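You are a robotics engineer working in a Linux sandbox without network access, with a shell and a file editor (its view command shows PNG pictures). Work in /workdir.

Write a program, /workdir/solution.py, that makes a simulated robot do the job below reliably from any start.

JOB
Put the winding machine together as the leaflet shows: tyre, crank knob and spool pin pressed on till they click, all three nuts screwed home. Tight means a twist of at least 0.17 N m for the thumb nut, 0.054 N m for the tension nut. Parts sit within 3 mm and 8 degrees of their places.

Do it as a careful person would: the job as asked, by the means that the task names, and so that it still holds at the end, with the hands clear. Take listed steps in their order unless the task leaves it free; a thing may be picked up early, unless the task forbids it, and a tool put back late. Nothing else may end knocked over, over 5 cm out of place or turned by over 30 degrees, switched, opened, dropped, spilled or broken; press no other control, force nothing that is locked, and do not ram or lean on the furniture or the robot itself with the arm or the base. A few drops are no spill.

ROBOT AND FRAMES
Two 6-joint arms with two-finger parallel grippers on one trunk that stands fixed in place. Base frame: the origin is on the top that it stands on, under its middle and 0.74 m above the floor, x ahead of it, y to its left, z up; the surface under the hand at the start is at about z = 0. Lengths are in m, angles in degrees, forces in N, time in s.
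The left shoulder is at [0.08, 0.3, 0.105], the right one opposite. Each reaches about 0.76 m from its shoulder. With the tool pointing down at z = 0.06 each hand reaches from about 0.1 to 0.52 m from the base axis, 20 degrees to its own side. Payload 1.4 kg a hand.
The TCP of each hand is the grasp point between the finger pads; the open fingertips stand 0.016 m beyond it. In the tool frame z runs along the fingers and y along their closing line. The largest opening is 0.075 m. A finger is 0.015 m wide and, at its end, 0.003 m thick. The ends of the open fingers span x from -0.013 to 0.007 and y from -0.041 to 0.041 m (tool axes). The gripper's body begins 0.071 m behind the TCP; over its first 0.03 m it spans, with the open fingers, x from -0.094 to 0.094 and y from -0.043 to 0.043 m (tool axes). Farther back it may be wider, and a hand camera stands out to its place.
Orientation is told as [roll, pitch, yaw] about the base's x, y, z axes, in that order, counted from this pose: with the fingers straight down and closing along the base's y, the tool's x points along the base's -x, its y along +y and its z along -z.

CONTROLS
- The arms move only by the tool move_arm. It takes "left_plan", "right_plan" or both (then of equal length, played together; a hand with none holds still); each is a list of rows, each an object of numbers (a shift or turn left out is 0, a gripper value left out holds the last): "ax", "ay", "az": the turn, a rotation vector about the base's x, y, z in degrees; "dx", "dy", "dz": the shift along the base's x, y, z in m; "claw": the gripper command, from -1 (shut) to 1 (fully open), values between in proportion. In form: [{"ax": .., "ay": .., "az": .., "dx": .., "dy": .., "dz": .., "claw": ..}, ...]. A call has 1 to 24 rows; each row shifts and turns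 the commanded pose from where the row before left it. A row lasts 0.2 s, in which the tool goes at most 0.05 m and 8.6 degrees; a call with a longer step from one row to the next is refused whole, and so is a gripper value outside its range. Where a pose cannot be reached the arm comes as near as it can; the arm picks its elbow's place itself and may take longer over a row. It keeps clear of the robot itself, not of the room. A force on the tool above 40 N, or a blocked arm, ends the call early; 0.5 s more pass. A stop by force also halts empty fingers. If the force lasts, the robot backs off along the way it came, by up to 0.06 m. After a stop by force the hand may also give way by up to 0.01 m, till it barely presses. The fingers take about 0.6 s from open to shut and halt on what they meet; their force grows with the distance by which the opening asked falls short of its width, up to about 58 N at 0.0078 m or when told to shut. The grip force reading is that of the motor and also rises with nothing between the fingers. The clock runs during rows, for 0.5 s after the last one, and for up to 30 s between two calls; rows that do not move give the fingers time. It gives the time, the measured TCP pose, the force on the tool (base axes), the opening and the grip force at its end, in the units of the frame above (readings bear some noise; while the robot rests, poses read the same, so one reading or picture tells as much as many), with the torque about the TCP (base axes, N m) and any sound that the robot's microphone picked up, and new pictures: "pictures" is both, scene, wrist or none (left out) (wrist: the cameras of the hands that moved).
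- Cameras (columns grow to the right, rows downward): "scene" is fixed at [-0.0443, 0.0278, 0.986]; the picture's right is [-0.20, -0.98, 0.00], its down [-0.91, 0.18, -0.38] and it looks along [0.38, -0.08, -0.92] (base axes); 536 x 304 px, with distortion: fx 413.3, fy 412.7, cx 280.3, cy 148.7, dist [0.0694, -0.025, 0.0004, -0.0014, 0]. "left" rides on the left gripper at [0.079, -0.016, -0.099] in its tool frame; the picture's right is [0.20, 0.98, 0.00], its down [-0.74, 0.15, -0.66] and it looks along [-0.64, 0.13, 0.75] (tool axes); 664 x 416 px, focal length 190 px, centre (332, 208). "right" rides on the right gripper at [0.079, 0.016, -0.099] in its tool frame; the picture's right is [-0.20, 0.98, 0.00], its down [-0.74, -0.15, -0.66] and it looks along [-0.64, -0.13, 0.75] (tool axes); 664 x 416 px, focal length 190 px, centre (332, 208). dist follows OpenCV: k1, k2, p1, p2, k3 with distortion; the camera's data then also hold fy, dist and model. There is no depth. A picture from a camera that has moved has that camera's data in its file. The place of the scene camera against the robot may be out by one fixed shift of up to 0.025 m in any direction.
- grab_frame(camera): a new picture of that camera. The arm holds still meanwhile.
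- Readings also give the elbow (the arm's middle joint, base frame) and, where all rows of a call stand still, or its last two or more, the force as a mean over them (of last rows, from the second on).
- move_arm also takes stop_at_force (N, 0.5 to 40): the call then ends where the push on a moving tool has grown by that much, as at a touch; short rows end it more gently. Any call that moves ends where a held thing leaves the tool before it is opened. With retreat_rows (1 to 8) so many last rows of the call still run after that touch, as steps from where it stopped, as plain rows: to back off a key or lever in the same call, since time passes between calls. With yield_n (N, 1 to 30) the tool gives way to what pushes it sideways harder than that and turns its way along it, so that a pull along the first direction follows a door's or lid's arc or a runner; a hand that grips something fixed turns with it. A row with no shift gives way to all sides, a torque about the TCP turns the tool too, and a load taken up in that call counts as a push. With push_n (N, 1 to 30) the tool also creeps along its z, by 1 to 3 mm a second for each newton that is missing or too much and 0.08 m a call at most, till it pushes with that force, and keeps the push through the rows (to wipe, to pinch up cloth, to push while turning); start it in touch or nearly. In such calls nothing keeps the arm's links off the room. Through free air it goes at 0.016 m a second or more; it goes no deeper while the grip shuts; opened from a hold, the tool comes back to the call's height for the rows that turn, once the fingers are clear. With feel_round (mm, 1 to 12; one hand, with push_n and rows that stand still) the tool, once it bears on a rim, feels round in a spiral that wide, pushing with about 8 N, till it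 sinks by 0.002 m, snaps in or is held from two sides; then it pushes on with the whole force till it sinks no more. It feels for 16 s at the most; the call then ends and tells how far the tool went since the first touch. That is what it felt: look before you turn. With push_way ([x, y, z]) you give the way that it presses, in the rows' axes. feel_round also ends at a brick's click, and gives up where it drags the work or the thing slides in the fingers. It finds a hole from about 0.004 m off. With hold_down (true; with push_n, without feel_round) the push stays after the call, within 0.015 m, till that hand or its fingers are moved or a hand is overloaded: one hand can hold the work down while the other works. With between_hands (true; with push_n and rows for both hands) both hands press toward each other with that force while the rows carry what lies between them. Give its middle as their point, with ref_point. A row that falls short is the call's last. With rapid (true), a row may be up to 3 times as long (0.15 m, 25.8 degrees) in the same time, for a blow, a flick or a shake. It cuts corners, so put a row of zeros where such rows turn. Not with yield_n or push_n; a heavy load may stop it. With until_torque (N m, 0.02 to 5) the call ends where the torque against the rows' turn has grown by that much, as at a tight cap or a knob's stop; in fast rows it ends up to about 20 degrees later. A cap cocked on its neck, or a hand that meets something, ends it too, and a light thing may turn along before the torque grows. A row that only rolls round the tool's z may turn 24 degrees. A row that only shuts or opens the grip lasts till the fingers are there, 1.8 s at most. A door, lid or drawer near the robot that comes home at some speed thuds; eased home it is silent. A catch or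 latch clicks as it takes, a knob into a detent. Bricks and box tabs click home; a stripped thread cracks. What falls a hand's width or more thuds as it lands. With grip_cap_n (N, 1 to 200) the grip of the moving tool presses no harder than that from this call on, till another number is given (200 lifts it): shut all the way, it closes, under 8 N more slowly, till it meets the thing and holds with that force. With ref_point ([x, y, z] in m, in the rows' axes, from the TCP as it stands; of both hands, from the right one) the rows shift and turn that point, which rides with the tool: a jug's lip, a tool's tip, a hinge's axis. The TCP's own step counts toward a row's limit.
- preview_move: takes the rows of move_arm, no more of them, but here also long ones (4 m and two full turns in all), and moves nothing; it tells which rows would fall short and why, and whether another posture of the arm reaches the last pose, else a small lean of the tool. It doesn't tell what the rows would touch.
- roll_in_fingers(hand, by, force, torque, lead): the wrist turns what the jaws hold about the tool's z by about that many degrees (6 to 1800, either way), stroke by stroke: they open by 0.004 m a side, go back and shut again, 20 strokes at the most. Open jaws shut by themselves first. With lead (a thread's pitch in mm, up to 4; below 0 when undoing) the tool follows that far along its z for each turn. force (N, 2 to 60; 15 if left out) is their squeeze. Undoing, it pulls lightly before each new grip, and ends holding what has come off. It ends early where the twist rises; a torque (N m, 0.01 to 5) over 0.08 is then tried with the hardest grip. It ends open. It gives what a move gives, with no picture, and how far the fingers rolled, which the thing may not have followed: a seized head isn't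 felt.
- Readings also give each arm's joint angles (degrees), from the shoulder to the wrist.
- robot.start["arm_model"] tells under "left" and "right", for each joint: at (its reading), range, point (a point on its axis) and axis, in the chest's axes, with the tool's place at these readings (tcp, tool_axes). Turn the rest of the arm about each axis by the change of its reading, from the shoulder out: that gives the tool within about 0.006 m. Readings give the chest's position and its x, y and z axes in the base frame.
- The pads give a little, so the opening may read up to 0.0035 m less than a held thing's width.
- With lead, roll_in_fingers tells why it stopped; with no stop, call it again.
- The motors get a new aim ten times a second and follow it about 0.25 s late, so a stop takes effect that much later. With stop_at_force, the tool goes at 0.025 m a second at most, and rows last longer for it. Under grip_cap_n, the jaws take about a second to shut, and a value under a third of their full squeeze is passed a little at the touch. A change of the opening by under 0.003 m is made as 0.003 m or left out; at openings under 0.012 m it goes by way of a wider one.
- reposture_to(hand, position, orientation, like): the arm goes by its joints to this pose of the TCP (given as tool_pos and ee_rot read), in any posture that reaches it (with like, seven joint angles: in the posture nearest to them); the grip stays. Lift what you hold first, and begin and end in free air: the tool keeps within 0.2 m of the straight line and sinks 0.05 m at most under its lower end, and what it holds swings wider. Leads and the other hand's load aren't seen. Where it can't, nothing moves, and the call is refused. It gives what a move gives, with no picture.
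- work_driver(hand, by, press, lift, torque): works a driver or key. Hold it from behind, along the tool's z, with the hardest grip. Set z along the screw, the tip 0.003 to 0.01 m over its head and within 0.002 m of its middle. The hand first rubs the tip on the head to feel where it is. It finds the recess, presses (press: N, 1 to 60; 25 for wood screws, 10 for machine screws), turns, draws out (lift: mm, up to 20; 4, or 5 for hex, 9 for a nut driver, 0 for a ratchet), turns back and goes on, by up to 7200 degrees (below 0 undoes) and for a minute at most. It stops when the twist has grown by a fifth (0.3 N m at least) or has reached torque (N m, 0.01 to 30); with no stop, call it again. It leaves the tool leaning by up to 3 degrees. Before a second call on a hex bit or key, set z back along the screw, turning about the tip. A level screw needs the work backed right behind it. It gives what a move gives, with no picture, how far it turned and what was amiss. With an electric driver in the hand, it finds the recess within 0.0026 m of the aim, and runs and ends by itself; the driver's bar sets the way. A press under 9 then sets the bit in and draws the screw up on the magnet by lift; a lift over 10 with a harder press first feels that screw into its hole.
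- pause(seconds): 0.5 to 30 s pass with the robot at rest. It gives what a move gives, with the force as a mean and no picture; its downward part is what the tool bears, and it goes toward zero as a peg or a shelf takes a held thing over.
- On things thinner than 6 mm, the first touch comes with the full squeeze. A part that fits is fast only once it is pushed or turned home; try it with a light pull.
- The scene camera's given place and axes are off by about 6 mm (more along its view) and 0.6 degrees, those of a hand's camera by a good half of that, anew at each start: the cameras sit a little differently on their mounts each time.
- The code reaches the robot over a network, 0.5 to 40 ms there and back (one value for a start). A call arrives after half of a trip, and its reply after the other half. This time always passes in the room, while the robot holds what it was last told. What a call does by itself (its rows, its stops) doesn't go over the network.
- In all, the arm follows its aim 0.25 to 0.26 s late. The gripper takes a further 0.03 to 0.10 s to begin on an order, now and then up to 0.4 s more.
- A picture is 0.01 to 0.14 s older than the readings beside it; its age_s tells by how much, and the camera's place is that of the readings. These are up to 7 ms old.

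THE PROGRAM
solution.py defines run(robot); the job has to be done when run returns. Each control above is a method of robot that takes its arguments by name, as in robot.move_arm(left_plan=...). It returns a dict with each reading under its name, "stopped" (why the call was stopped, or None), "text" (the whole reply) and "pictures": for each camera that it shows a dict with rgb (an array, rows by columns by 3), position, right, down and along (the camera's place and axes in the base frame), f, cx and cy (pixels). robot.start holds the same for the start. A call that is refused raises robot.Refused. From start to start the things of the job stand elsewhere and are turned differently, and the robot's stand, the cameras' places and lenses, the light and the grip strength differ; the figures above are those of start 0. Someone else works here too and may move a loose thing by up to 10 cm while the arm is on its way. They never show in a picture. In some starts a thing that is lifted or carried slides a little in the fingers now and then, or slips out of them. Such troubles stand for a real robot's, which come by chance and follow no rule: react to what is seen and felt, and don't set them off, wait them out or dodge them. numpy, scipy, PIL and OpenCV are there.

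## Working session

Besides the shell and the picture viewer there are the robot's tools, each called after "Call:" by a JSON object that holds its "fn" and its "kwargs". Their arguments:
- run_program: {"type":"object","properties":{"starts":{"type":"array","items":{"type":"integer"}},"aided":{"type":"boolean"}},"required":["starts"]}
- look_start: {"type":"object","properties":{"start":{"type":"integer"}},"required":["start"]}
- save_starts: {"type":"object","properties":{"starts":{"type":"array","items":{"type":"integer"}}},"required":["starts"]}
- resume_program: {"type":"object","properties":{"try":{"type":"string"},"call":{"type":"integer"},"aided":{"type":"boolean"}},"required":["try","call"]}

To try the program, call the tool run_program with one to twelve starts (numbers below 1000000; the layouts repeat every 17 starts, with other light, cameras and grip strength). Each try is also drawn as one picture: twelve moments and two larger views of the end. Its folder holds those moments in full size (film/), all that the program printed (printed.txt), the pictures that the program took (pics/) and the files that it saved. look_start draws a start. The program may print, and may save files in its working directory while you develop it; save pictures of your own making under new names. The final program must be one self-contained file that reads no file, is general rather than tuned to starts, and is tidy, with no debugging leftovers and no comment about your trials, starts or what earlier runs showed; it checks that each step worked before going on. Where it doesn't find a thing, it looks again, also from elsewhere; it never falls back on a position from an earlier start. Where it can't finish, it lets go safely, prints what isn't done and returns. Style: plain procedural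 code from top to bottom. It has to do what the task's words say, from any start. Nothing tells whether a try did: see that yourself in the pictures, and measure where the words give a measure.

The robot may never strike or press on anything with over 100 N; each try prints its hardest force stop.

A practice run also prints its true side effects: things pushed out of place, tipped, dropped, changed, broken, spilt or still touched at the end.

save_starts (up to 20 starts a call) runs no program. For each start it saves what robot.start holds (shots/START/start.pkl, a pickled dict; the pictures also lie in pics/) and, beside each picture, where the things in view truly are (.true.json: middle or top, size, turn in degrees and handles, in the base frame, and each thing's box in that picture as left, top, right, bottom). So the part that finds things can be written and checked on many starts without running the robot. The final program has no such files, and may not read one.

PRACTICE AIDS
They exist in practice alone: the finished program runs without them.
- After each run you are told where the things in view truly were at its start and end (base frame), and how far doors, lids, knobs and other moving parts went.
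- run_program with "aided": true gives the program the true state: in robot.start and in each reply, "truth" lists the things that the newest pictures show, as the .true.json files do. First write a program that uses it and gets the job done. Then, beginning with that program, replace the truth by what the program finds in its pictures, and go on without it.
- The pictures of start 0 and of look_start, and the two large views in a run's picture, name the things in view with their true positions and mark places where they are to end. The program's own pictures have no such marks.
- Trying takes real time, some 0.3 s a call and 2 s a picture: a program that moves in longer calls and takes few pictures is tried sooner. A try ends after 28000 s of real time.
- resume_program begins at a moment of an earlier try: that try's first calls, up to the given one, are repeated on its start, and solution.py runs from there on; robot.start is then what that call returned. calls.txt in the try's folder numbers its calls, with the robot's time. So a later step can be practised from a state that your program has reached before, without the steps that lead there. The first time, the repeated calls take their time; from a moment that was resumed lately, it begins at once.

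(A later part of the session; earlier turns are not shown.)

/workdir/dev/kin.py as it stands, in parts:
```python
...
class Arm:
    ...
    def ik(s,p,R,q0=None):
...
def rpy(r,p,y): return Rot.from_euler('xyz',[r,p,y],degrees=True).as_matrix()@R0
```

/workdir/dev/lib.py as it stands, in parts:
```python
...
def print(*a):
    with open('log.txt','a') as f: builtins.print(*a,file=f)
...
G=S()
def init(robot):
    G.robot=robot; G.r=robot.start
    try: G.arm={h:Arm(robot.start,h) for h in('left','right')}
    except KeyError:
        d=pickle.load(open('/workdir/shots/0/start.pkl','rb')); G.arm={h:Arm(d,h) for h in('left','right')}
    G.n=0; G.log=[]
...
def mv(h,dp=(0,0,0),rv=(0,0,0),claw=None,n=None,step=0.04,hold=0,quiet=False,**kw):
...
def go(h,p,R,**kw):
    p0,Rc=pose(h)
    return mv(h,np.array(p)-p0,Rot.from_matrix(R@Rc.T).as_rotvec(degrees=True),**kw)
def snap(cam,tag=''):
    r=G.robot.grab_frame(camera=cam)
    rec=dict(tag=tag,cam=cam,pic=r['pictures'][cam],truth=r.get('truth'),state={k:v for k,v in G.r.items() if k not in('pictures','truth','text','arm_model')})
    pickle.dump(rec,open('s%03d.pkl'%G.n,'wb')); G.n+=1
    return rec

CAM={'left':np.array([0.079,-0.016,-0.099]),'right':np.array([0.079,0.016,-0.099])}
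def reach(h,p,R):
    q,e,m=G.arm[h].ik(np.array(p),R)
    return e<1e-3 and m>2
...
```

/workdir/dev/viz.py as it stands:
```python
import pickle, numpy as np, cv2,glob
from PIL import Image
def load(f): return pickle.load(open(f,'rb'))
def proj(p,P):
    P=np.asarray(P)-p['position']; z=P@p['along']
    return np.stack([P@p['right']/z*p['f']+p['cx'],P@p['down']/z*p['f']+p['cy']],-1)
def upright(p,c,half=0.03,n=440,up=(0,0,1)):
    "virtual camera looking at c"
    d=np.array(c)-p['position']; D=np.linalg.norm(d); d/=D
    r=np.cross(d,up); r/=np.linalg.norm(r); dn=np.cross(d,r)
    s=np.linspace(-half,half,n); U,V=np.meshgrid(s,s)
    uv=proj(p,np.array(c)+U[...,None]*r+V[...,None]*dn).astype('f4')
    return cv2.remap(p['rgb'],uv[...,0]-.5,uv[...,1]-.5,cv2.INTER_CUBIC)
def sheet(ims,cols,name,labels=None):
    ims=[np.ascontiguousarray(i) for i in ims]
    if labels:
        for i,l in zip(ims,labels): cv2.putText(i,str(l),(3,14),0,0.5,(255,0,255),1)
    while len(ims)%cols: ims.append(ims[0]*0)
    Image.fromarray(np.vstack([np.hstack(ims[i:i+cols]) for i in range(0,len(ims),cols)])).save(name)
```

View /workdir/tmp/a.png

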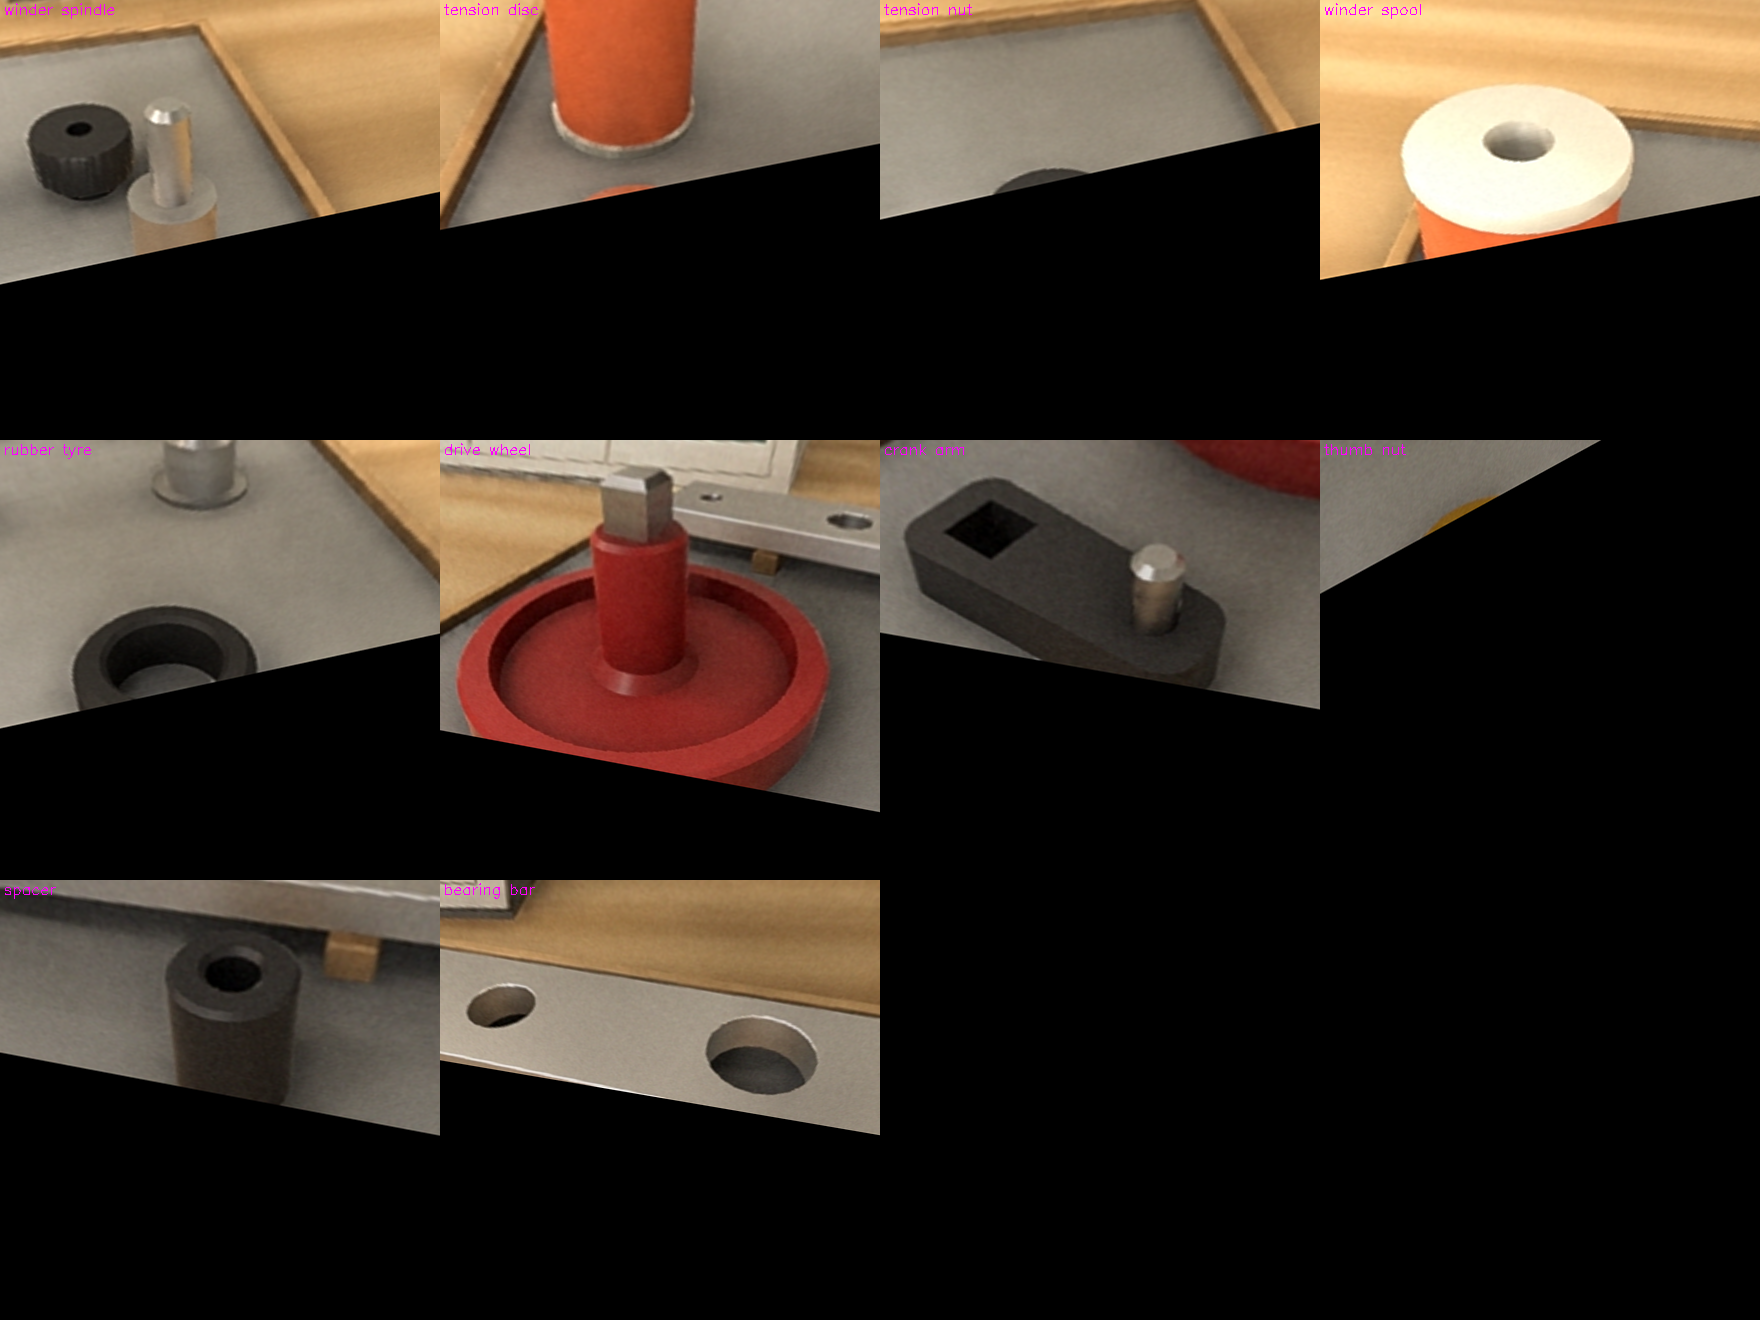

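```bash
cd /workdir; cat > tmp/a.py <<'E'
import sys;sys.path.insert(0,'dev')
from viz import *
ims=[];L=[]
for f in sorted(glob.glob('runs/005_start0/s*.pkl')):
    r=load(f); t=r['tag']
    if t in('base','top'):
        ims.append(r['pic']['rgb'][::-1,::-1]); L.append(f[-8:])
sheet(ims,3,'tmp/a.png',L)
E
python3 tmp/a.py
```

```text
(no output)
```

View /workdir/tmp/a.png

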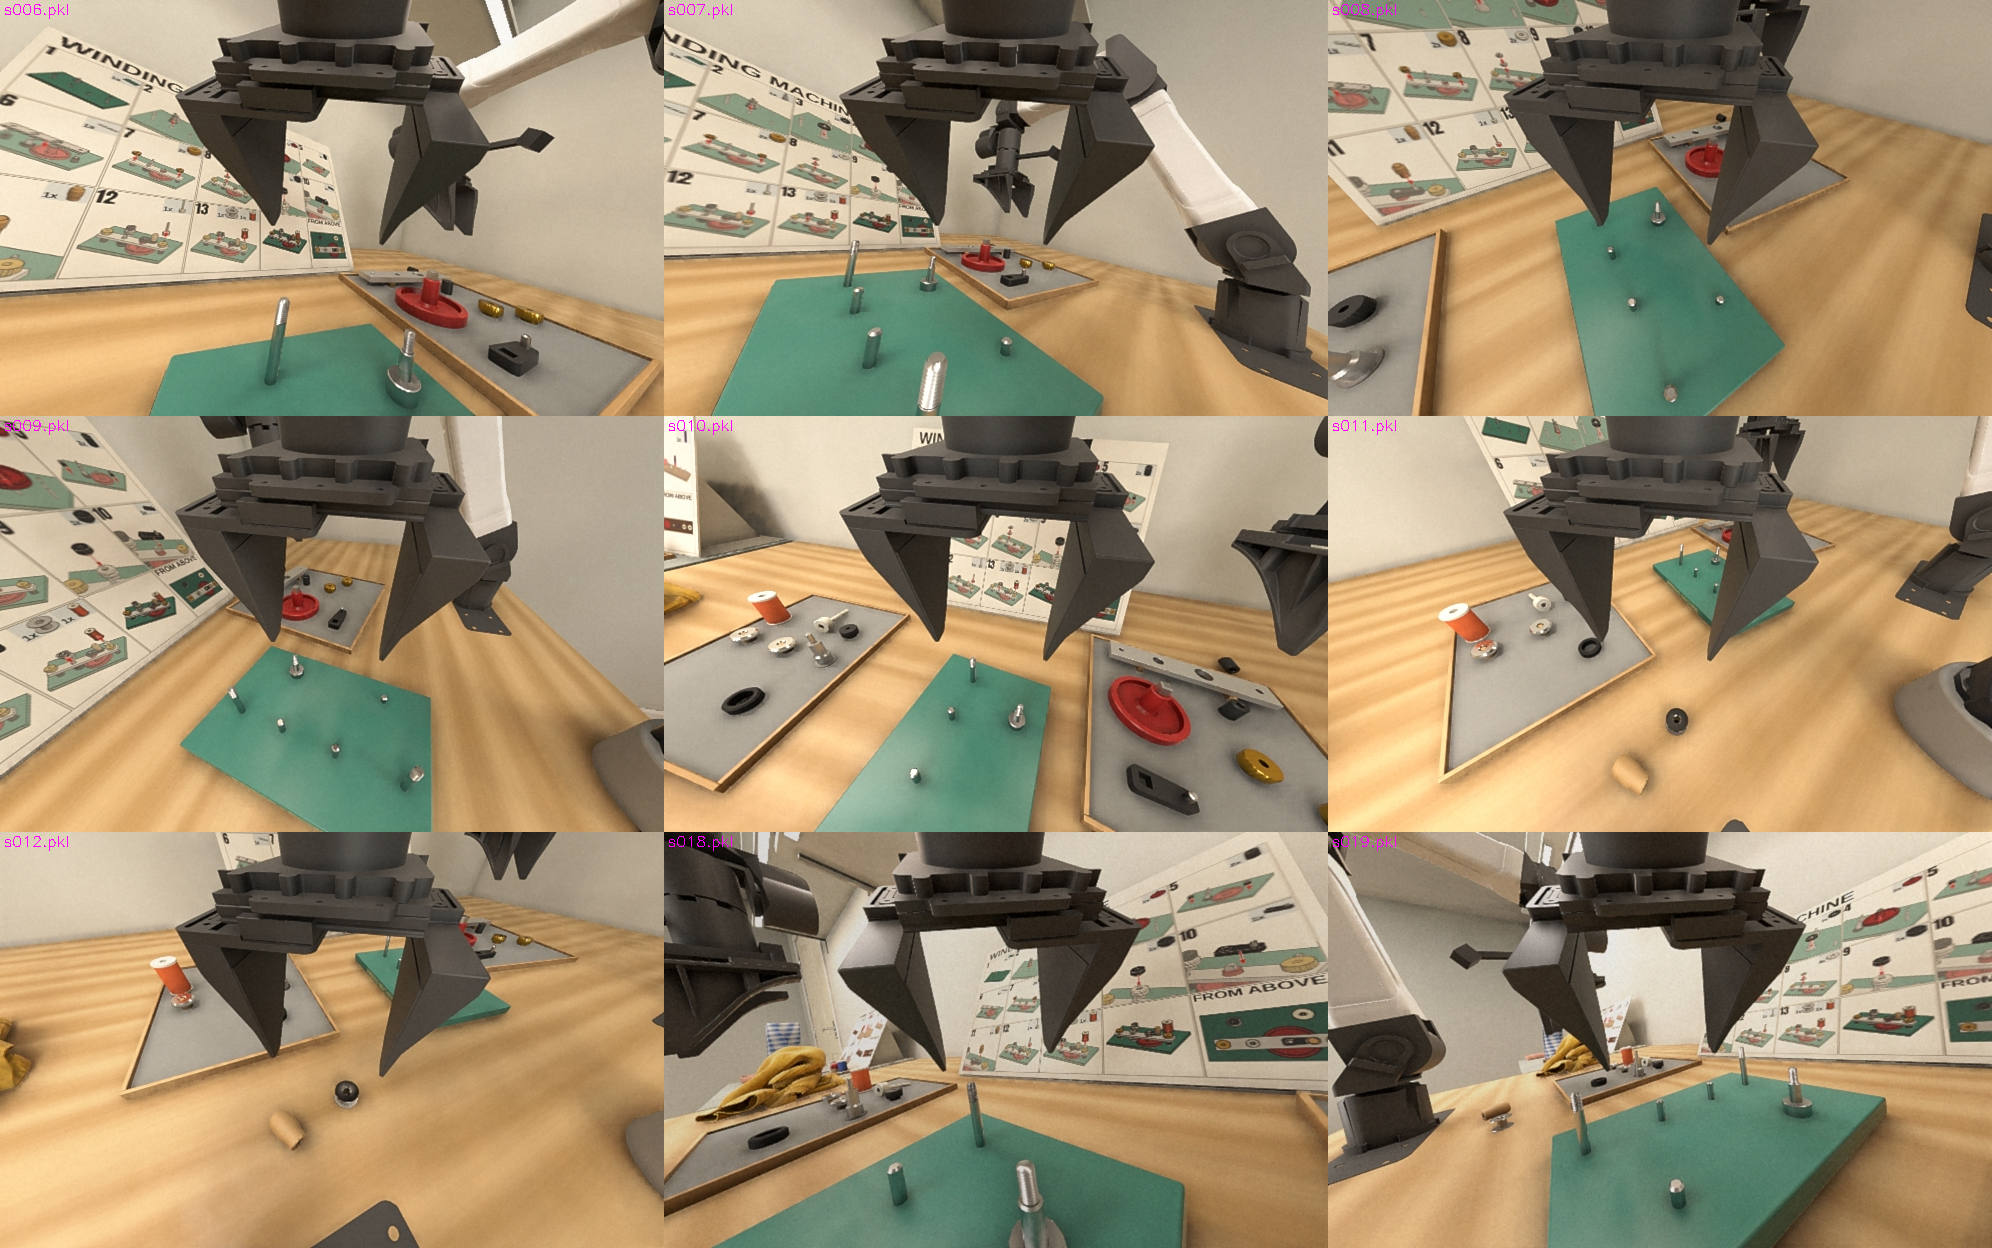

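```bash
cd /workdir
cat > solution.py <<'E'
import sys; sys.path.insert(0,'/workdir/dev')
from lib import *
def run(robot):
    init(robot)
    b=[np.array(t['centre']) for t in robot.start['truth'] if t['name'].endswith('base')][0]
    rng=np.random.default_rng(1)
    for h,s in (('left',1),('right',-1)):
        base=np.array([0.06,0.3*s])
        az=np.degrees(np.arctan2(*(b[:2]-base)[::-1]))
        n=0
        go(h,[0.33,0.25*s,0.14],rpy(0,-10,0))
        while n<30:
            yaw=az+rng.uniform(-100,100); lean=rng.normal(0,1,2)*(3 if n%2 else 15)
            R=Rot.from_rotvec([*lean,0],degrees=True).as_matrix()@rpy(0,0,yaw)
            look=R@np.array([-0.33,0,0.94]); z=rng.uniform(0.09,0.16)
            cz=z+(R@CAM[h])[2]
            if cz<0.12: continue
            c=np.r_[b[:2]+rng.normal(0,0.025,2),0]-look*cz/-look[2]
            p=c-R@CAM[h]
            if p[0]>0.44 or not reach(h,p,R): continue
            q=G.arm[h].ik(p,R)[0]; q0=np.radians(np.array(G.r[h+'_joint angles'])[J])
            if abs(q[5]-q0[5])>2.2: continue
            go(h,p,R); snap(h,'cal'); n+=1
            if n%6==0:
                for k in range(2):
                    mv(h,rng.normal(0,0.003,3),rng.normal(0,1,3)); snap(h,'small')
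        go(h,[0.3,0.3*s,0.14],rpy(0,-10,0))
E
```

```text
(no output)
```

Call:
{"fn": "run_program", "kwargs": {"starts": [0,5,8,9,16,7], "aided": true}}

```text
start 0: the program ran to its end; ended at 169 s after 164 calls; force stops 0; side effects: none; picture: runs/006_start0/film.png
truly, at the start (base frame, m): winding machine base middle [0.291, 0.002, 0.027], turned 171.0 degrees; winder spindle middle [0.354, 0.2, 0.029], turned -93.0 degrees; drive wheel middle [0.383, -0.184, 0.029], turned -102.0 degrees; spacer middle [0.492, -0.346, 0.008], turned 81.0 degrees; spacer middle [0.401, -0.282, 0.016], turned -31.0 degrees; bearing bar middle [0.449, -0.255, 0.017], turned -102.0 degrees; crank arm middle [0.305, -0.165, 0.016], turned -102.0 degrees; steel bobbin middle [0.165, 0.195, 0.006], turned -102.0 degrees; tension disc middle [0.36, 0.324, 0.016], turned -93.0 degrees; tension disc middle [0.357, 0.262, 0.016], turned -93.0 degrees; winder spool middle [0.404, 0.332, 0.028], turned 17.0 degrees; rubber tyre middle [0.29, 0.225, 0.011], turned -76.0 degrees; thumb nut middle [0.313, -0.301, 0.013], turned 9.0 degrees; thumb nut middle [0.342, -0.263, 0.013], turned 164.0 degrees; crank knob middle [0.159, 0.249, 0.008], turned 117.0 degrees; tension nut middle [0.403, 0.208, 0.013], turned -9.0 degrees
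truly, at the end (base frame, m): winding machine base middle [0.291, 0.002, 0.027], turned 171.0 degrees; winder spindle middle [0.354, 0.2, 0.029], turned -93.0 degrees; drive wheel middle [0.383, -0.184, 0.029], turned -102.0 degrees; spacer middle [0.492, -0.346, 0.008], turned 81.0 degrees; spacer middle [0.401, -0.282, 0.016], turned -31.0 degrees; bearing bar middle [0.449, -0.255, 0.017], turned -102.0 degrees; crank arm middle [0.305, -0.165, 0.016], turned -102.0 degrees; steel bobbin middle [0.165, 0.195, 0.006], turned -102.0 degrees; tension disc middle [0.36, 0.324, 0.016], turned -93.0 degrees; tension disc middle [0.357, 0.262, 0.016], turned -93.0 degrees; winder spool middle [0.404, 0.332, 0.028], turned 17.0 degrees; rubber tyre middle [0.29, 0.225, 0.011], turned -76.0 degrees; thumb nut middle [0.313, -0.301, 0.013], turned 9.0 degrees; thumb nut middle [0.342, -0.263, 0.013], turned 164.0 degrees; crank knob middle [0.159, 0.249, 0.008], turned 117.0 degrees; tension nut middle [0.403, 0.208, 0.013], turned -9.0 degrees

start 5: the program ran to its end; ended at 164 s after 164 calls; force stops 0; side effects: none; picture: runs/006_start5/film.png
truly, at the start (base frame, m): winding machine base middle [0.289, -0.004, 0.027], turned 1.0 degrees; winder spindle middle [0.267, 0.238, 0.029], turned 157.0 degrees; drive wheel middle [0.344, -0.18, 0.029], turned -87.0 degrees; spacer middle [0.339, -0.293, 0.016], turned 83.0 degrees; spacer middle [0.262, -0.321, 0.016], turned 92.0 degrees; bearing bar middle [0.427, -0.23, 0.017], turned -87.0 degrees; crank arm middle [0.264, -0.182, 0.016], turned -87.0 degrees; steel bobbin middle [0.309, 0.251, 0.012], turned -163.0 degrees; tension disc middle [0.347, 0.312, 0.016], turned -90.0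 degrees; tension disc middle [0.347, 0.25, 0.016], turned -90.0 degrees; winder spool middle [0.403, 0.311, 0.028], turned 162.0 degrees; rubber tyre middle [0.14, 0.257, 0.005], turned -83.0 degrees; thumb nut middle [0.279, -0.259, 0.013], turned -87.0 degrees; thumb nut middle [0.313, -0.331, 0.013], turned -6.0 degrees; crank knob middle [0.264, 0.312, 0.014], turned 144.0 degrees; tension nut middle [0.437, 0.198, 0.013], turned -73.0 degrees
truly, at the end (base frame, m): winding machine base middle [0.289, -0.004, 0.027], turned 1.0 degrees; winder spindle middle [0.267, 0.238, 0.029], turned 157.0 degrees; drive wheel middle [0.344, -0.18, 0.029], turned -87.0 degrees; spacer middle [0.339, -0.293, 0.016], turned 83.0 degrees; spacer middle [0.262, -0.321, 0.016], turned 92.0 degrees; bearing bar middle [0.427, -0.23, 0.017], turned -87.0 degrees; crank arm middle [0.264, -0.182, 0.016], turned -87.0 degrees; steel bobbin middle [0.309, 0.251, 0.012], turned -163.0 degrees; tension disc middle [0.347, 0.312, 0.016], turned -90.0 degrees; tension disc middle [0.347, 0.25, 0.016], turned -90.0 degrees; winder spool middle [0.403, 0.311, 0.028], turned 162.0 degrees; rubber tyre middle [0.14, 0.257, 0.005], turned -83.0 degrees; thumb nut middle [0.279, -0.259, 0.013], turned -87.0 degrees; thumb nut middle [0.313, -0.331, 0.013], turned -6.0 degrees; crank knob middle [0.264, 0.312, 0.014], turned 144.0 degrees; tension nut middle [0.437, 0.198, 0.013], turned -73.0 degrees

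start 8: the program ran to its end; ended at 165 s after 164 calls; force stops 0; side effects: none; picture: runs/006_start8/film.png
truly, at the start (base frame, m): winding machine base middle [0.291, 0.011, 0.027], turned -124.0 degrees; winder spindle middle [0.277, 0.334, 0.029], turned -25.0 degrees; drive wheel middle [0.322, -0.196, 0.029], turned -87.0 degrees; spacer middle [0.252, -0.325, 0.016], turned -175.0 degrees; spacer middle [0.219, -0.253, 0.016], turned -96.0 degrees; bearing bar middle [0.405, -0.247, 0.017], turned -87.0 degrees; crank arm middle [0.242, -0.197, 0.016], turned -87.0 degrees; steel bobbin middle [0.26, 0.273, 0.012], turned 96.0 degrees; tension disc middle [0.347, 0.312, 0.016], turned -90.0 degrees; tension disc middle [0.347, 0.25, 0.016], turned -90.0 degrees; winder spool middle [0.433, 0.249, 0.028], turned -134.0 degrees; rubber tyre middle [0.245, 0.212, 0.011], turned -176.0 degrees; thumb nut middle [0.256, -0.274, 0.013], turned -87.0 degrees; thumb nut middle [0.352, -0.314, 0.013], turned -169.0 degrees; crank knob middle [0.173, 0.21, 0.008], turned -160.0 degrees; tension nut middle [0.377, 0.196, 0.013], turned 171.0 degrees
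truly, at the end (base frame, m): winding machine base middle [0.291, 0.011, 0.027], turned -124.0 degrees; winder spindle middle [0.277, 0.334, 0.029], turned -25.0 degrees; drive wheel middle [0.322, -0.196, 0.029], turned -87.0 degrees; spacer middle [0.252, -0.325, 0.016], turned -175.0 degrees; spacer middle [0.219, -0.253, 0.016], turned -96.0 degrees; bearing bar middle [0.405, -0.247, 0.017], turned -87.0 degrees; crank arm middle [0.242, -0.197, 0.016], turned -87.0 degrees; steel bobbin middle [0.26, 0.273, 0.012], turned 96.0 degrees; tension disc middle [0.347, 0.25, 0.016], turned -90.0 degrees; winder spool middle [0.433, 0.249, 0.028], turned -134.0 degrees; rubber tyre middle [0.245, 0.212, 0.011], turned -176.0 degrees; thumb nut middle [0.256, -0.274, 0.013], turned -87.0 degrees; thumb nut middle [0.352, -0.314, 0.013], turned -169.0 degrees; crank knob middle [0.173, 0.21, 0.008], turned -160.0 degrees; tension nut middle [0.377, 0.196, 0.013], turned 171.0 degrees; spool pin middle [0.38, 0.256, 0.013], turned -138.0 degrees

start 9: the program ran to its end; ended at 164 s after 164 calls; force stops 0; side effects: none; picture: runs/006_start9/film.png
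truly, at the start (base frame, m): winding machine base middle [0.299, 0.013, 0.027], turned 150.0 degrees; winder spindle middle [0.361, 0.185, 0.029], turned -87.0 degrees; drive wheel middle [0.337, -0.168, 0.029], turned 55.0 degrees; spacer middle [0.322, -0.259, 0.016], turned -5.0 degrees; spacer middle [0.386, -0.278, 0.016], turned 104.0 degrees; bearing bar middle [0.432, -0.231, 0.017], turned -86.0 degrees; crank arm middle [0.248, -0.209, 0.016], turned -58.0 degrees; steel bobbin middle [0.139, 0.244, 0.006], turned -136.0 degrees; tension disc middle [0.355, 0.309, 0.016], turned -87.0 degrees; tension disc middle [0.358, 0.247, 0.016], turned -87.0 degrees; winder spool middle [0.454, 0.324, 0.028], turned 118.0 degrees; rubber tyre middle [0.136, 0.199, 0.005], turned 87.0 degrees; thumb nut middle [0.284, -0.262, 0.013], turned -86.0 degrees; thumb nut middle [0.294, -0.309, 0.013], turned -33.0 degrees; crank knob middle [0.172, 0.31, 0.008], turned 136.0 degrees; tension nut middle [0.266, 0.159, 0.013], turned 24.0 degrees
truly, at the end (base frame, m): winding machine base middle [0.299, 0.013, 0.027], turned 150.0 degrees; winder spindle middle [0.361, 0.185, 0.029], turned -87.0 degrees; drive wheel middle [0.337, -0.168, 0.029], turned 55.0 degrees; spacer middle [0.322, -0.259, 0.016], turned -5.0 degrees; spacer middle [0.386, -0.278, 0.016], turned 104.0 degrees; bearing bar middle [0.432, -0.231, 0.017], turned -86.0 degrees; crank arm middle [0.248, -0.209, 0.016], turned -58.0 degrees; steel bobbin middle [0.139, 0.244, 0.006], turned -136.0 degrees; tension disc middle [0.358, 0.247, 0.016], turned -87.0 degrees; winder spool middle [0.454, 0.324, 0.028], turned 118.0 degrees; rubber tyre middle [0.136, 0.199, 0.005], turned 87.0 degrees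; thumb nut middle [0.284, -0.262, 0.013], turned -86.0 degrees; thumb nut middle [0.294, -0.309, 0.013], turned -33.0 degrees; crank knob middle [0.172, 0.31, 0.008], turned 136.0 degrees; tension nut middle [0.266, 0.159, 0.013], turned 24.0 degrees; spool pin middle [0.425, 0.244, 0.013], turned -92.0 degrees

start 16: the program ran to its end; ended at 156 s after 164 calls; force stops 0; side effects: none; picture: runs/006_start16/film.png
truly, at the start (base frame, m): winding machine base middle [0.299, -0.01, 0.027], turned 5.0 degrees; winder spindle middle [0.162, 0.244, 0.023], turned 96.0 degrees; drive wheel middle [0.352, -0.19, 0.029], turned -90.0 degrees; spacer middle [0.219, -0.348, 0.01], turned -67.0 degrees; spacer middle [0.473, -0.369, 0.01], turned -9.0 degrees; bearing bar middle [0.432, -0.245, 0.017], turned -90.0 degrees; crank arm middle [0.386, -0.332, 0.016], turned -111.0 degrees; steel bobbin middle [0.277, 0.324, 0.012], turned -85.0 degrees; tension disc middle [0.352, 0.33, 0.016], turned -85.0 degrees; tension disc middle [0.357, 0.268, 0.016], turned -85.0 degrees; winder spool middle [0.43, 0.337, 0.028], turned -85.0 degrees; rubber tyre middle [0.154, 0.302, 0.005], turned -81.0 degrees; thumb nut middle [0.282, -0.265, 0.013], turned -90.0 degrees; thumb nut middle [0.261, -0.32, 0.013], turned -54.0 degrees; crank knob middle [0.264, 0.193, 0.014], turned -81.0 degrees; tension nut middle [0.458, 0.191, 0.013], turned -44.0 degrees
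truly, at the end (base frame, m): winding machine base middle [0.299, -0.01, 0.027], turned 5.0 degrees; winder spindle middle [0.162, 0.244, 0.023], turned 96.0 degrees; drive wheel middle [0.352, -0.19, 0.029], turned -90.0 degrees; spacer middle [0.219, -0.348, 0.01], turned -67.0 degrees; spacer middle [0.473, -0.369, 0.01], turned -9.0 degrees; bearing bar middle [0.432, -0.245, 0.017], turned -90.0 degrees; crank arm middle [0.386, -0.332, 0.016], turned -111.0 degrees; steel bobbin middle [0.277, 0.324, 0.012], turned -85.0 degrees; tension disc middle [0.352, 0.33, 0.016], turned -85.0 degrees; tension disc middle [0.357, 0.268, 0.016], turned -85.0 degrees; winder spool middle [0.43, 0.337, 0.028], turned -85.0 degrees; rubber tyre middle [0.154, 0.302, 0.005], turned -81.0 degrees; thumb nut middle [0.282, -0.265, 0.013], turned -90.0 degrees; thumb nut middle [0.261, -0.32, 0.013], turned -54.0 degrees; crank knob middle [0.264, 0.193, 0.014], turned -81.0 degrees; tension nut middle [0.458, 0.191, 0.013], turned -44.0 degrees

start 7: the program ran to its end; ended at 155 s after 164 calls; force stops 0; side effects: none; picture: runs/006_start7/film.png
truly, at the start (base frame, m): winding machine base middle [0.292, -0.023, 0.027], turned -177.0 degrees; winder spindle middle [0.305, 0.144, 0.029], turned 110.0 degrees; drive wheel middle [0.378, -0.229, 0.029], turned -108.0 degrees; spacer middle [0.302, -0.244, 0.016], turned -40.0 degrees; spacer middle [0.256, -0.3, 0.016], turned 84.0 degrees; bearing bar middle [0.45, -0.282, 0.017], turned -97.0 degrees; crank arm middle [0.366, -0.359, 0.016], turned 167.0 degrees; steel bobbin middle [0.185, 0.244, 0.006], turned -53.0 degrees; tension disc middle [0.352, 0.259, 0.016], turned -90.0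 degrees; tension disc middle [0.352, 0.197, 0.016], turned -90.0 degrees; winder spool middle [0.435, 0.132, 0.028], turned -180.0 degrees; rubber tyre middle [0.157, 0.17, 0.005], turned 138.0 degrees; thumb nut middle [0.235, -0.249, 0.007], turned -141.0 degrees; thumb nut middle [0.252, -0.352, 0.013], turned 11.0 degrees; crank knob middle [0.255, 0.188, 0.014], turned -121.0 degrees; tension nut middle [0.397, 0.174, 0.013], turned 65.0 degrees
truly, at the end (base frame, m): winding machine base middle [0.292, -0.023, 0.027], turned -177.0 degrees; winder spindle middle [0.305, 0.144, 0.029], turned 110.0 degrees; drive wheel middle [0.378, -0.229, 0.029], turned -108.0 degrees; spacer middle [0.302, -0.244, 0.016], turned -40.0 degrees; spacer middle [0.256, -0.3, 0.016], turned 84.0 degrees; bearing bar middle [0.45, -0.282, 0.017], turned -97.0 degrees; crank arm middle [0.366, -0.359, 0.016], turned 167.0 degrees; steel bobbin middle [0.185, 0.244, 0.006], turned -53.0 degrees; tension disc middle [0.352, 0.259, 0.016], turned -90.0 degrees; tension disc middle [0.352, 0.197, 0.016], turned -90.0 degrees; winder spool middle [0.435, 0.132, 0.028], turned -180.0 degrees; rubber tyre middle [0.157, 0.17, 0.005], turned 138.0 degrees; thumb nut middle [0.235, -0.249, 0.007], turned -141.0 degrees; thumb nut middle [0.252, -0.352, 0.013], turned 11.0 degrees; crank knob middle [0.255, 0.188, 0.014], turned -121.0 degrees; tension nut middle [0.397, 0.174, 0.013], turned 65.0 degrees
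```

```bash
cd /workdir; ls -la --time-style=full-iso runs/006*/s000.pkl runs/006*/log.txt | cut -c40-; grep -h "reach" runs/006*/log.txt | cut -c150-300 | head; df -h . | tail -1
```

```text
-24 14:03:44.425921205 +0000 runs/006_start0/log.txt
-24 14:01:16.339281061 +0000 runs/006_start0/s000.pkl
-24 14:03:56.388859292 +0000 runs/006_start16/log.txt
-24 14:01:37.516080069 +0000 runs/006_start16/s000.pkl
-24 14:03:45.661670541 +0000 runs/006_start5/log.txt
-24 14:01:17.138376134 +0000 runs/006_start5/s000.pkl
-24 14:03:42.859601478 +0000 runs/006_start7/log.txt
-24 14:01:17.110859695 +0000 runs/006_start7/s000.pkl
-24 14:03:41.694592407 +0000 runs/006_start8/log.txt
-24 14:01:15.645699943 +0000 runs/006_start8/s000.pkl
-24 14:04:01.485909168 +0000 runs/006_start9/log.txt
-24 14:01:35.704473157 +0000 runs/006_start9/s000.pkl
751 g0.0  ['right hand out of reach, approached as far as the arm can: row 9 (row 9: joint 4 at its end (1 is at the shoulder); short by 0.003 m and 4.
50 g0.2  ['left hand out of reach, approached as far as the arm can: row 9 (row 9: joint 4 at its end (1 is at the shoulder); short by 0.003 m and 4.0 
1  ['right hand out of reach, approached as far as the arm can: row 4 (row 4: joint 4 at its end (1 is at the shoulder); short by 0.002 m and 4.0 degre
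.0750 g0.1  ['right hand out of reach, approached as far as the arm can: row 10 (row 10: joint 4 at its end (1 is at the shoulder); short by 0.003 m an
1 g0.1  ['right hand out of reach, approached as far as the arm can: row 9 (row 9: joint 4 at its end (1 is at the shoulder); short by 0.005 m and 8.0 
751 g0.0  ['right hand out of reach, approached as far as the arm can: row 8 (row 8: joint 4 at its end (1 is at the shoulder); short by 0.002 m and 4.
  ['right hand out of reach, approached as far as the arm can: row 1 (row 1: joint 4 at its end (1 is at the shoulder); short by 0.009 m and 1.0 degree
0.0  ['right hand out of reach, approached as far as the arm can: row 1 (row 1: joint 4 at its end (1 is at the shoulder); short by 0.003 m and 1.0 deg
.0751 g0.1  ['right hand out of reach, approached as far as the arm can: row 7 (row 7: joint 4 at its end (1 is at the shoulder); short by 0.002 m and 
/dev/vda        252G  2.1G   80G   3% /
```

```bash
cd /workdir; cat > dev/plate0.py <<'E'
import numpy as np, cv2
from scipy.spatial.transform import Rotation as Rot
F=190.5; C=np.array([331.5,207.5])
def pix(P): return P[...,:2]/P[...,2:]*F+C
def sample(img,uv):
    return cv2.remap(img,uv[...,0].astype('f4'),uv[...,1].astype('f4'),cv2.INTER_LINEAR,borderMode=cv2.BORDER_REPLICATE)
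def outline(R,t,T=0.010,b=0.0005,L=0.102,W=0.066):
    c=-R.T@t; P=[];D=[];N=[];B=[]
    for n,d,h,l in(((1,0),(0,1),L,W),((-1,0),(0,-1),L,W),((0,1),(-1,0),W,L),((0,-1),(1,0),W,L)):
        n=np.r_[n,0.];d=np.r_[d,0.]
        prof=np.array([(h,0),(h,T-b),(h-b,T)])
        k=np.argmax((prof[:,0]-c@n)/(c[2]-prof[:,1]))
        s=np.arange(-l+0.004,l-0.0035,0.002)
        P.append(n*prof[k,0]+[0,0,prof[k,1]]+s[:,None]*d); D.append(np.tile(d,(len(s),1))); N.append(np.tile(n,(len(s),1))); B.append(np.full(len(s),k))
    return map(np.concatenate,(P,D,N,B))
def measure(img,R,t,rng,**kw):
    P,D,N,B=outline(R,t,**kw); Pc=P@R.T+t
    ok=Pc[:,2]>0.02; P,D,N,B,Pc=P[ok],D[ok],N[ok],B[ok],Pc[ok]
    uv=pix(Pc); d=pix(Pc+1e-4*D@R.T)-uv; n=np.c_[d[:,1],-d[:,0]]; n/=np.linalg.norm(n,axis=1)[:,None]
    n*=np.sign(np.sum(n*(pix(Pc+1e-4*N@R.T)-uv),1))[:,None]
    s=np.arange(-rng-3,rng+3.01,0.5); q=uv[:,None]+s[:,None]*n[:,None]
    ins=(q[...,0]>1)&(q[...,0]<662)&(q[...,1]>1)&(q[...,1]<414)
    I=sample(img,q); g=(I[...,1]-I[...,0])/(I[...,1]+I[...,0]+20)
    sc=np.minimum(g[:,:-12]-0.06,0.15).clip(0)*((0.02-g[:,12:]).clip(0,0.06))*(I[:,12:,0]>85)*ins[:,:-12]*ins[:,12:]*(g[:,4:-8]-g[:,8:-4]).clip(0)
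    k=sc.argmax(1); r=np.arange(len(k)); ok=sc[r,k]>1e-4
    w=I[r[:,None],k[:,None]+np.arange(13),0]; lo=w[:,:2].mean(1); hi=w[:,-2:].mean(1)
    dw=np.diff(w,axis=1).clip(0)**2
    off=s[k]+(dw@(np.arange(12)*0.5+0.25))/(dw.sum(1)+1e-6)
    return P[ok],n[ok],(uv+off[:,None]*n)[ok],B[ok]
def jac(Pc,n,o):
    gr=np.c_[n*F/Pc[:,2:],-F*np.sum(n*Pc[:,:2],1)/Pc[:,2]**2]
    return np.c_[gr,np.cross(Pc-o,gr)]
def fit(rgb,R,t,**kw):
    img=rgb.astype('f4'); x=np.zeros(6); Wp=np.diag(1/np.r_[[0.01]*3,[0.08]*3]**2)
    for rng,sig in((30,8),(20,4),(8,1.5),(3,0.6),(2,0.3),(2,0.3)):
        P,n,tg,B=measure(img,R,t,rng,**kw)
        if len(P)<20: return None
        for it in range(4):
            Pc=P@R.T+t; e=np.sum((tg-pix(Pc))*n,1); Jm=jac(Pc,n,0); w=1/(1+(e/sig)**2)**2/sig**2 if rng<20 else 1/(1+(e/sig)**2)/sig**2
            H=Jm.T@(Jm*w[:,None])+Wp; dx=np.linalg.solve(H,Jm.T@(w*e)-Wp@x); x+=dx
            dR=Rot.from_rotvec(dx[3:]).as_matrix(); R=dR@R; t=dR@t+dx[:3]
    return dict(R=R,t=t,e=e,H=H,P=P,n=n,tg=tg,B=B)
E
cat > tmp/fitall.py <<'E'
import sys;sys.path.insert(0,'dev')
from viz import *; from plate0 import *
out={}
for s in (0,5,8,9,16,7):
  L=[]
  for f in sorted(glob.glob(f'runs/006_start{s}/s*.pkl')):
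    r=load(f); p=r['pic']; b=[x for x in r['truth'] if x['name'].endswith('base')]
    if not b: continue
    b=b[0]; Rp=Rot.from_euler('z',b['yaw'],degrees=True).as_matrix(); tp=np.r_[b['centre'][:2],0]
    Rc=Rot.from_matrix(np.c_[p['right'],p['down'],p['along']]).as_matrix()
    o=fit(p['rgb'],Rc.T@Rp,Rc.T@(tp-p['position']))
    if o is None: print(f,'none'); continue
    o.update(f=f,cam=r['cam'],state=r['state'],Rc=Rc,pc=p['position'],Rp=Rp,tp=tp,tag=r['tag']); L.append(o)
    Rt=Rp@o['R'].T; pt=tp-Rt@o['t']; sd=np.sqrt(np.diag(np.linalg.inv(o['H'])))
    if s==0 and len(L)%2: print(f[-7:-4],r['cam'][0],len(o['e']),'%.2f'%np.median(abs(o['e'])),'sd %.2f %.2f'%(sd[:3].max()*1e3,np.degrees(sd[3:].max())),np.round((pt-p['position'])*1e3,1),np.round(Rot.from_matrix(Rt@Rc.T).as_rotvec(degrees=True),1))
  out[s]=L
pickle.dump(out,open('tmp/cal.pkl','wb'))
E
python3 tmp/fitall.py
```

```text
000 l 286 0.09 sd 0.37 0.09 [-17.3  -9.1  -9.5] [-1.6 -1.6  1.4]
002 l 295 0.06 sd 0.47 0.08 [-14.3  -4.5  -3.4] [-1.4 -1.3  0.5]
004 l 297 0.16 sd 0.47 0.10 [-13.7  -3.7  -6.8] [-2.2 -1.2  0.5]
006 l 238 0.09 sd 0.41 0.10 [-6.3 -6.6 -7.2] [-1.9 -2.1  0.7]
008 l 228 0.07 sd 0.40 0.09 [-10.1 -11.1 -10.6] [-2.2 -1.6  0.6]
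010 l 312 0.11 sd 0.46 0.09 [ -9.9 -12.6  -7. ] [-2.  -1.3  0.7]
012 l 313 0.11 sd 0.48 0.09 [-17.4  -4.9  -8.1] [-1.7 -1.1  0.8]
014 l 230 0.08 sd 0.52 0.11 [-6.4 -7.  -5.6] [-1.7 -2.4  0.6]
016 l 279 0.07 sd 0.34 0.08 [-12.1  -9.9  -4.9] [-1.7 -1.4  0.7]
018 l 210 0.10 sd 0.54 0.12 [-12.9  -9.9  -8.4] [-1.6 -1.4  0.9]
020 l 238 0.10 sd 0.58 0.13 [-10.4 -10.6  -7.7] [-1.7 -2.3  0.5]
022 l 293 0.10 sd 0.53 0.12 [-4.3 -7.7 -3.8] [-1.4 -2.2  1. ]
024 l 316 0.10 sd 0.45 0.09 [-6.3 -8.5 -1.4] [-1.6 -1.8  0.6]
026 l 324 0.10 sd 0.60 0.10 [-12.  -10.8  -5.2] [-1.3 -2.4  0.5]
028 l 295 0.10 sd 0.36 0.08 [-9.3 -7.1 -4.3] [-0.8 -2.3  0.2]
030 l 230 0.11 sd 0.64 0.13 [-15.3  -4.1  -7.6] [-1.5 -1.1  0.8]
032 l 280 0.09 sd 0.36 0.09 [-14.6 -10.8 -10.4] [-1.1 -2.2  0.6]
034 l 318 0.09 sd 0.63 0.10 [-14.9  -8.3  -5.7] [-2.  -1.4  0.5]
036 l 312 0.11 sd 0.59 0.10 [-10.8  -9.3  -6.1] [-1.7 -2.2  0.4]
038 l 284 0.09 sd 0.73 0.15 [-9.9 -8.9 -8.5] [-1.7 -2.2  0.7]
040 r 249 0.07 sd 0.37 0.08 [  1.7 -13.7  -8.4] [-2.9  2.8 -1.1]
042 r 268 0.11 sd 0.51 0.11 [  3.2 -10.7  -4.2] [-2.4  2.2 -1.3]
044 r 321 0.10 sd 0.53 0.10 [  2.8 -12.   -8.4] [-3.1  2.5 -0.7]
046 r 307 0.08 sd 0.47 0.10 [ 3.4 -8.6 -4.6] [-2.2  2.4 -1. ]
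048 r 278 0.09 sd 0.44 0.10 [ 4.8 -7.2 -1.5] [-1.5  3.4 -0.6]
050 r 318 0.11 sd 0.48 0.09 [  0.5  -4.9 -10.3] [-3.2  2.5 -0.6]
052 r 295 0.11 sd 0.46 0.10 [  9.1 -12.5 -10.1] [-3.6  2.1 -1.4]
054 r 288 0.14 sd 0.52 0.11 [ 1.6 -3.  -7.2] [-3.   2.  -1.2]
056 r 301 0.10 sd 0.46 0.10 [  4.8 -13.1  -7.6] [-3.1  2.4 -1.2]
058 r 289 0.08 sd 0.32 0.08 [  2.6 -11.8  -7.4] [-2.6  2.9 -1. ]
060 r 318 0.07 sd 0.46 0.08 [  6.3  -7.  -13. ] [-3.2  2.8 -0.2]
062 r 303 0.12 sd 0.40 0.10 [ 3.6 -9.  -5.3] [-3.3  2.2 -1.4]
064 r 309 0.11 sd 0.40 0.10 [  6.8 -13.9  -9.7] [-3.4  2.4 -1.4]
066 r 308 0.13 sd 0.53 0.11 [  5.2  -3.7 -14. ] [-3.3  2.2 -1. ]
068 r 304 0.13 sd 0.58 0.12 [  5.2 -16.7 -11.6] [-2.3  2.5 -1.1]
070 r 297 0.11 sd 0.40 0.08 [  4.  -13.5  -6.3] [-3.2  2.2 -1.2]
072 r 302 0.10 sd 0.52 0.12 [  6.9  -4.5 -15.7] [-3.1  2.6 -0.8]
074 r 233 0.08 sd 0.35 0.07 [  2.9 -13.5 -10. ] [-3.2  2.7 -0.5]
076 r 240 0.16 sd 0.59 0.12 [ 6.8  2.3 -4.9] [-2.6  3.1 -1.2]
078 r 308 0.11 sd 0.37 0.08 [ 4.6 -8.2 -6. ] [-3.7  2.1 -1.1]
```

```bash
cd /workdir; cat > tmp/model.py <<'E'
import sys;sys.path.insert(0,'dev')
from viz import *; from kin import *
np.set_printoptions(precision=2,suppress=True,linewidth=200)
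cal=load('tmp/cal.pkl')
def skew(v): return np.array([[0,-v[2],v[1]],[v[2],0,-v[0]],[-v[1],v[0],0]])
def prep(s,h):
    arm=Arm(load(f'shots/{s}/start.pkl'),h); D=[]
    for o in cal[s]:
        if o['cam']!=h: continue
        q=np.radians(np.array(o['state'][h+'_joint angles'])[J]); p,R,P,A=arm.fk(q,True)
        Rt=o['Rp']@o['R'].T; pt=o['tp']-Rt@o['t']
        y=np.r_[pt-o['pc'],Rot.from_matrix(Rt@o['Rc'].T).as_rotvec()]
        Jq=np.vstack([np.cross(A,o['pc']-P).T,A.T])
        Jm=np.block([[o['Rc'],0*R],[0*R,o['Rc']]])
        Jp=np.zeros((6,3)); Jp[0,0]=Jp[1,1]=Jp[5,2]=1; Jp[:3,2]=np.cross([0,0,1],pt-o['tp'])
        com=[((P[1]+P[2])/2,1.1,2),((P[2]+P[3])/2,0.65,3),(P[4],0.45,4),(P[5],0.4,5),(p-0.11*R[:,2],0.7,6)]
        tau=np.array([sum(m*9.8*np.cross(c-P[i],[0,0,-1])@A[i] for c,m,k in com if k>i) for i in range(6)])
        W=np.kron(np.eye(2),Rt); H=W@o['H']@W.T
        F=np.r_[o['state'][h+'_force'],o['state'][h+'_ft_torque']]; tf=np.vstack([np.cross(A,p-P).T,A.T]).T@F
        D.append(dict(y=y,Jq=Jq,Jm=Jm,Jp=Jp,tau=tau,H=H,q=q,tf=tf,tag=o['tag'],lever=p-o['pc'],o=o))
    return D
def solve(D,feat,prior):
    X=[feat(d) for d in D]; n=X[0].shape[1]
    Ws=[np.linalg.inv(np.linalg.inv(d['H'])+d['Jq']@d['Jq'].T*np.radians(0.1)**2) for d in D]
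    x=np.linalg.solve(sum(a.T@w@a for a,w in zip(X,Ws))+np.diag(1/np.array(prior)**2),sum(a.T@w@d['y'] for a,w,d in zip(X,Ws,D)))
    return x,np.array([d['y']-a@x for a,d in zip(X,D)])
if __name__=='__main__':
  import PIL.ImageDraw as ID
  allr=[]
  for s in cal:
    for h in('left','right'):
        D=prep(s,h)
        x,r=solve(D,lambda d:np.c_[d['Jq'],d['Jm'],d['Jp']],[0.05]*6+[0.004]*3+[0.01]*3+[0.0004]*2+[0.005])
        rq=np.array([np.linalg.solve(d['Jq'],e) for d,e in zip(D,r)])
        print(s,h[0],'off',np.degrees(x[:6]),'mnt',x[6:9]*1e3,np.degrees(x[9:12]),'res',r[:,:3].std(0)*1e3,'rq',np.degrees(rq.std(0)))
        allr.append((D,rq))
  im=np.full((4*250,6*300,3),255,'u1')
  for D,rq in allr:
    for d,e in zip(D,rq):
        for i in range(6):
            for k,(v,sc,c0) in enumerate(((d['tau'][i],[1,12,12,2,1,1][i],0),(d['tf'][i],[6,8,6,1.5,1,0.4][i],0))):
                cv2.circle(im,(int(i*300+150+v/sc*150),int((k+2*(d['o']['cam']=='right'))*250+125-np.degrees(e[i])*120)),2,(0,0,200),-1)
  for i in range(6): cv2.line(im,(i*300,0),(i*300,1000),(0,0,0)); cv2.line(im,(i*300+150,0),(i*300+150,1000),(200,200,200))
  for i in range(4): cv2.line(im,(0,i*250),(1800,i*250),(0,0,0))
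  Image.fromarray(im).save('tmp/a.png')
E
python3 tmp/model.py
```

```text
0 l off [ 1.81 -0.3   1.3  -3.32  0.6   1.23] mnt [-2.89  0.06  1.2 ] [-0.14 -0.3   0.03] res [1.2  1.26 1.33] rq [0.25 0.36 0.56 0.44 0.26 0.34]
0 r off [-1.52  1.03  1.14  1.76 -0.06  1.47] mnt [ 0.01 -3.67 -1.56] [-0.15  0.07 -0.04] res [1.22 1.78 1.17] rq [0.31 0.47 0.73 0.48 0.37 0.37]
5 l off [-0.03  0.63  0.42  0.72  1.37 -1.36] mnt [ 1.24 -1.02  0.42] [-0.14 -0.08 -0.1 ] res [1.26 1.17 0.63] rq [0.23 0.4  0.61 0.39 0.19 0.2 ]
5 r off [-0.89  0.85  1.05  1.29  0.8  -2.33] mnt [-4.97 -0.13 -6.13] [-0.09  0.04 -0.08] res [1.39 1.28 1.27] rq [0.3  0.36 0.51 0.36 0.32 0.37]
8 l off [-2.21  1.85 -0.45  3.44 -0.3  -1.23] mnt [ 1.4  -1.65  5.58] [ 0.55 -0.06  0.01] res [2.16 1.2  1.3 ] rq [0.34 0.61 0.85 0.59 0.23 0.38]
8 r off [ 0.96 -0.04  2.01 -3.12 -0.12 -0.78] mnt [-1.99  2.86 -3.63] [-0.55  0.22  0.09] res [1.53 1.51 1.44] rq [0.32 0.64 0.94 0.65 0.43 0.35]
9 l off [-0.35  0.21  0.19  0.97  0.66  1.5 ] mnt [ 0.63  1.98 -0.58] [ 0.09 -0.16 -0.1 ] res [1.58 1.44 0.79] rq [0.34 0.42 0.59 0.43 0.43 0.39]
9 r off [0.23 1.02 0.06 0.01 1.47 1.53] mnt [-0.14 -1.65  3.3 ] [-0.26 -0.08  0.11] res [1.29 1.38 1.22] rq [0.27 0.42 0.58 0.4  0.26 0.34]
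16 l off [ 1.3  -0.5   1.51 -2.36  0.58  1.1 ] mnt [-1.   -0.41 -0.31] [-0.49 -0.04  0.13] res [1.16 1.18 1.31] rq [0.19 0.51 0.77 0.58 0.24 0.23]
16 r off [ 0.93  0.04  2.54 -1.22  2.98  0.47] mnt [ 0.64  3.27 -9.74] [-0.07  0.43  0.01] res [2.34 2.17 1.25] rq [0.55 0.65 0.75 0.55 0.66 0.61]
7 l off [-0.72  0.43  0.97  0.11 -0.9   0.1 ] mnt [ 0.79  1.78 -5.09] [-0.36 -0.09 -0.18] res [1.2  1.1  1.08] rq [0.26 0.3  0.43 0.35 0.23 0.23]
7 r off [ 0.63 -0.52  0.98 -1.31 -0.08 -0.1 ] mnt [ 2.27 -4.04  1.36] [-0.22  0.27  0.04] res [1.49 1.48 0.71] rq [0.32 0.41 0.49 0.4  0.35 0.36]
```

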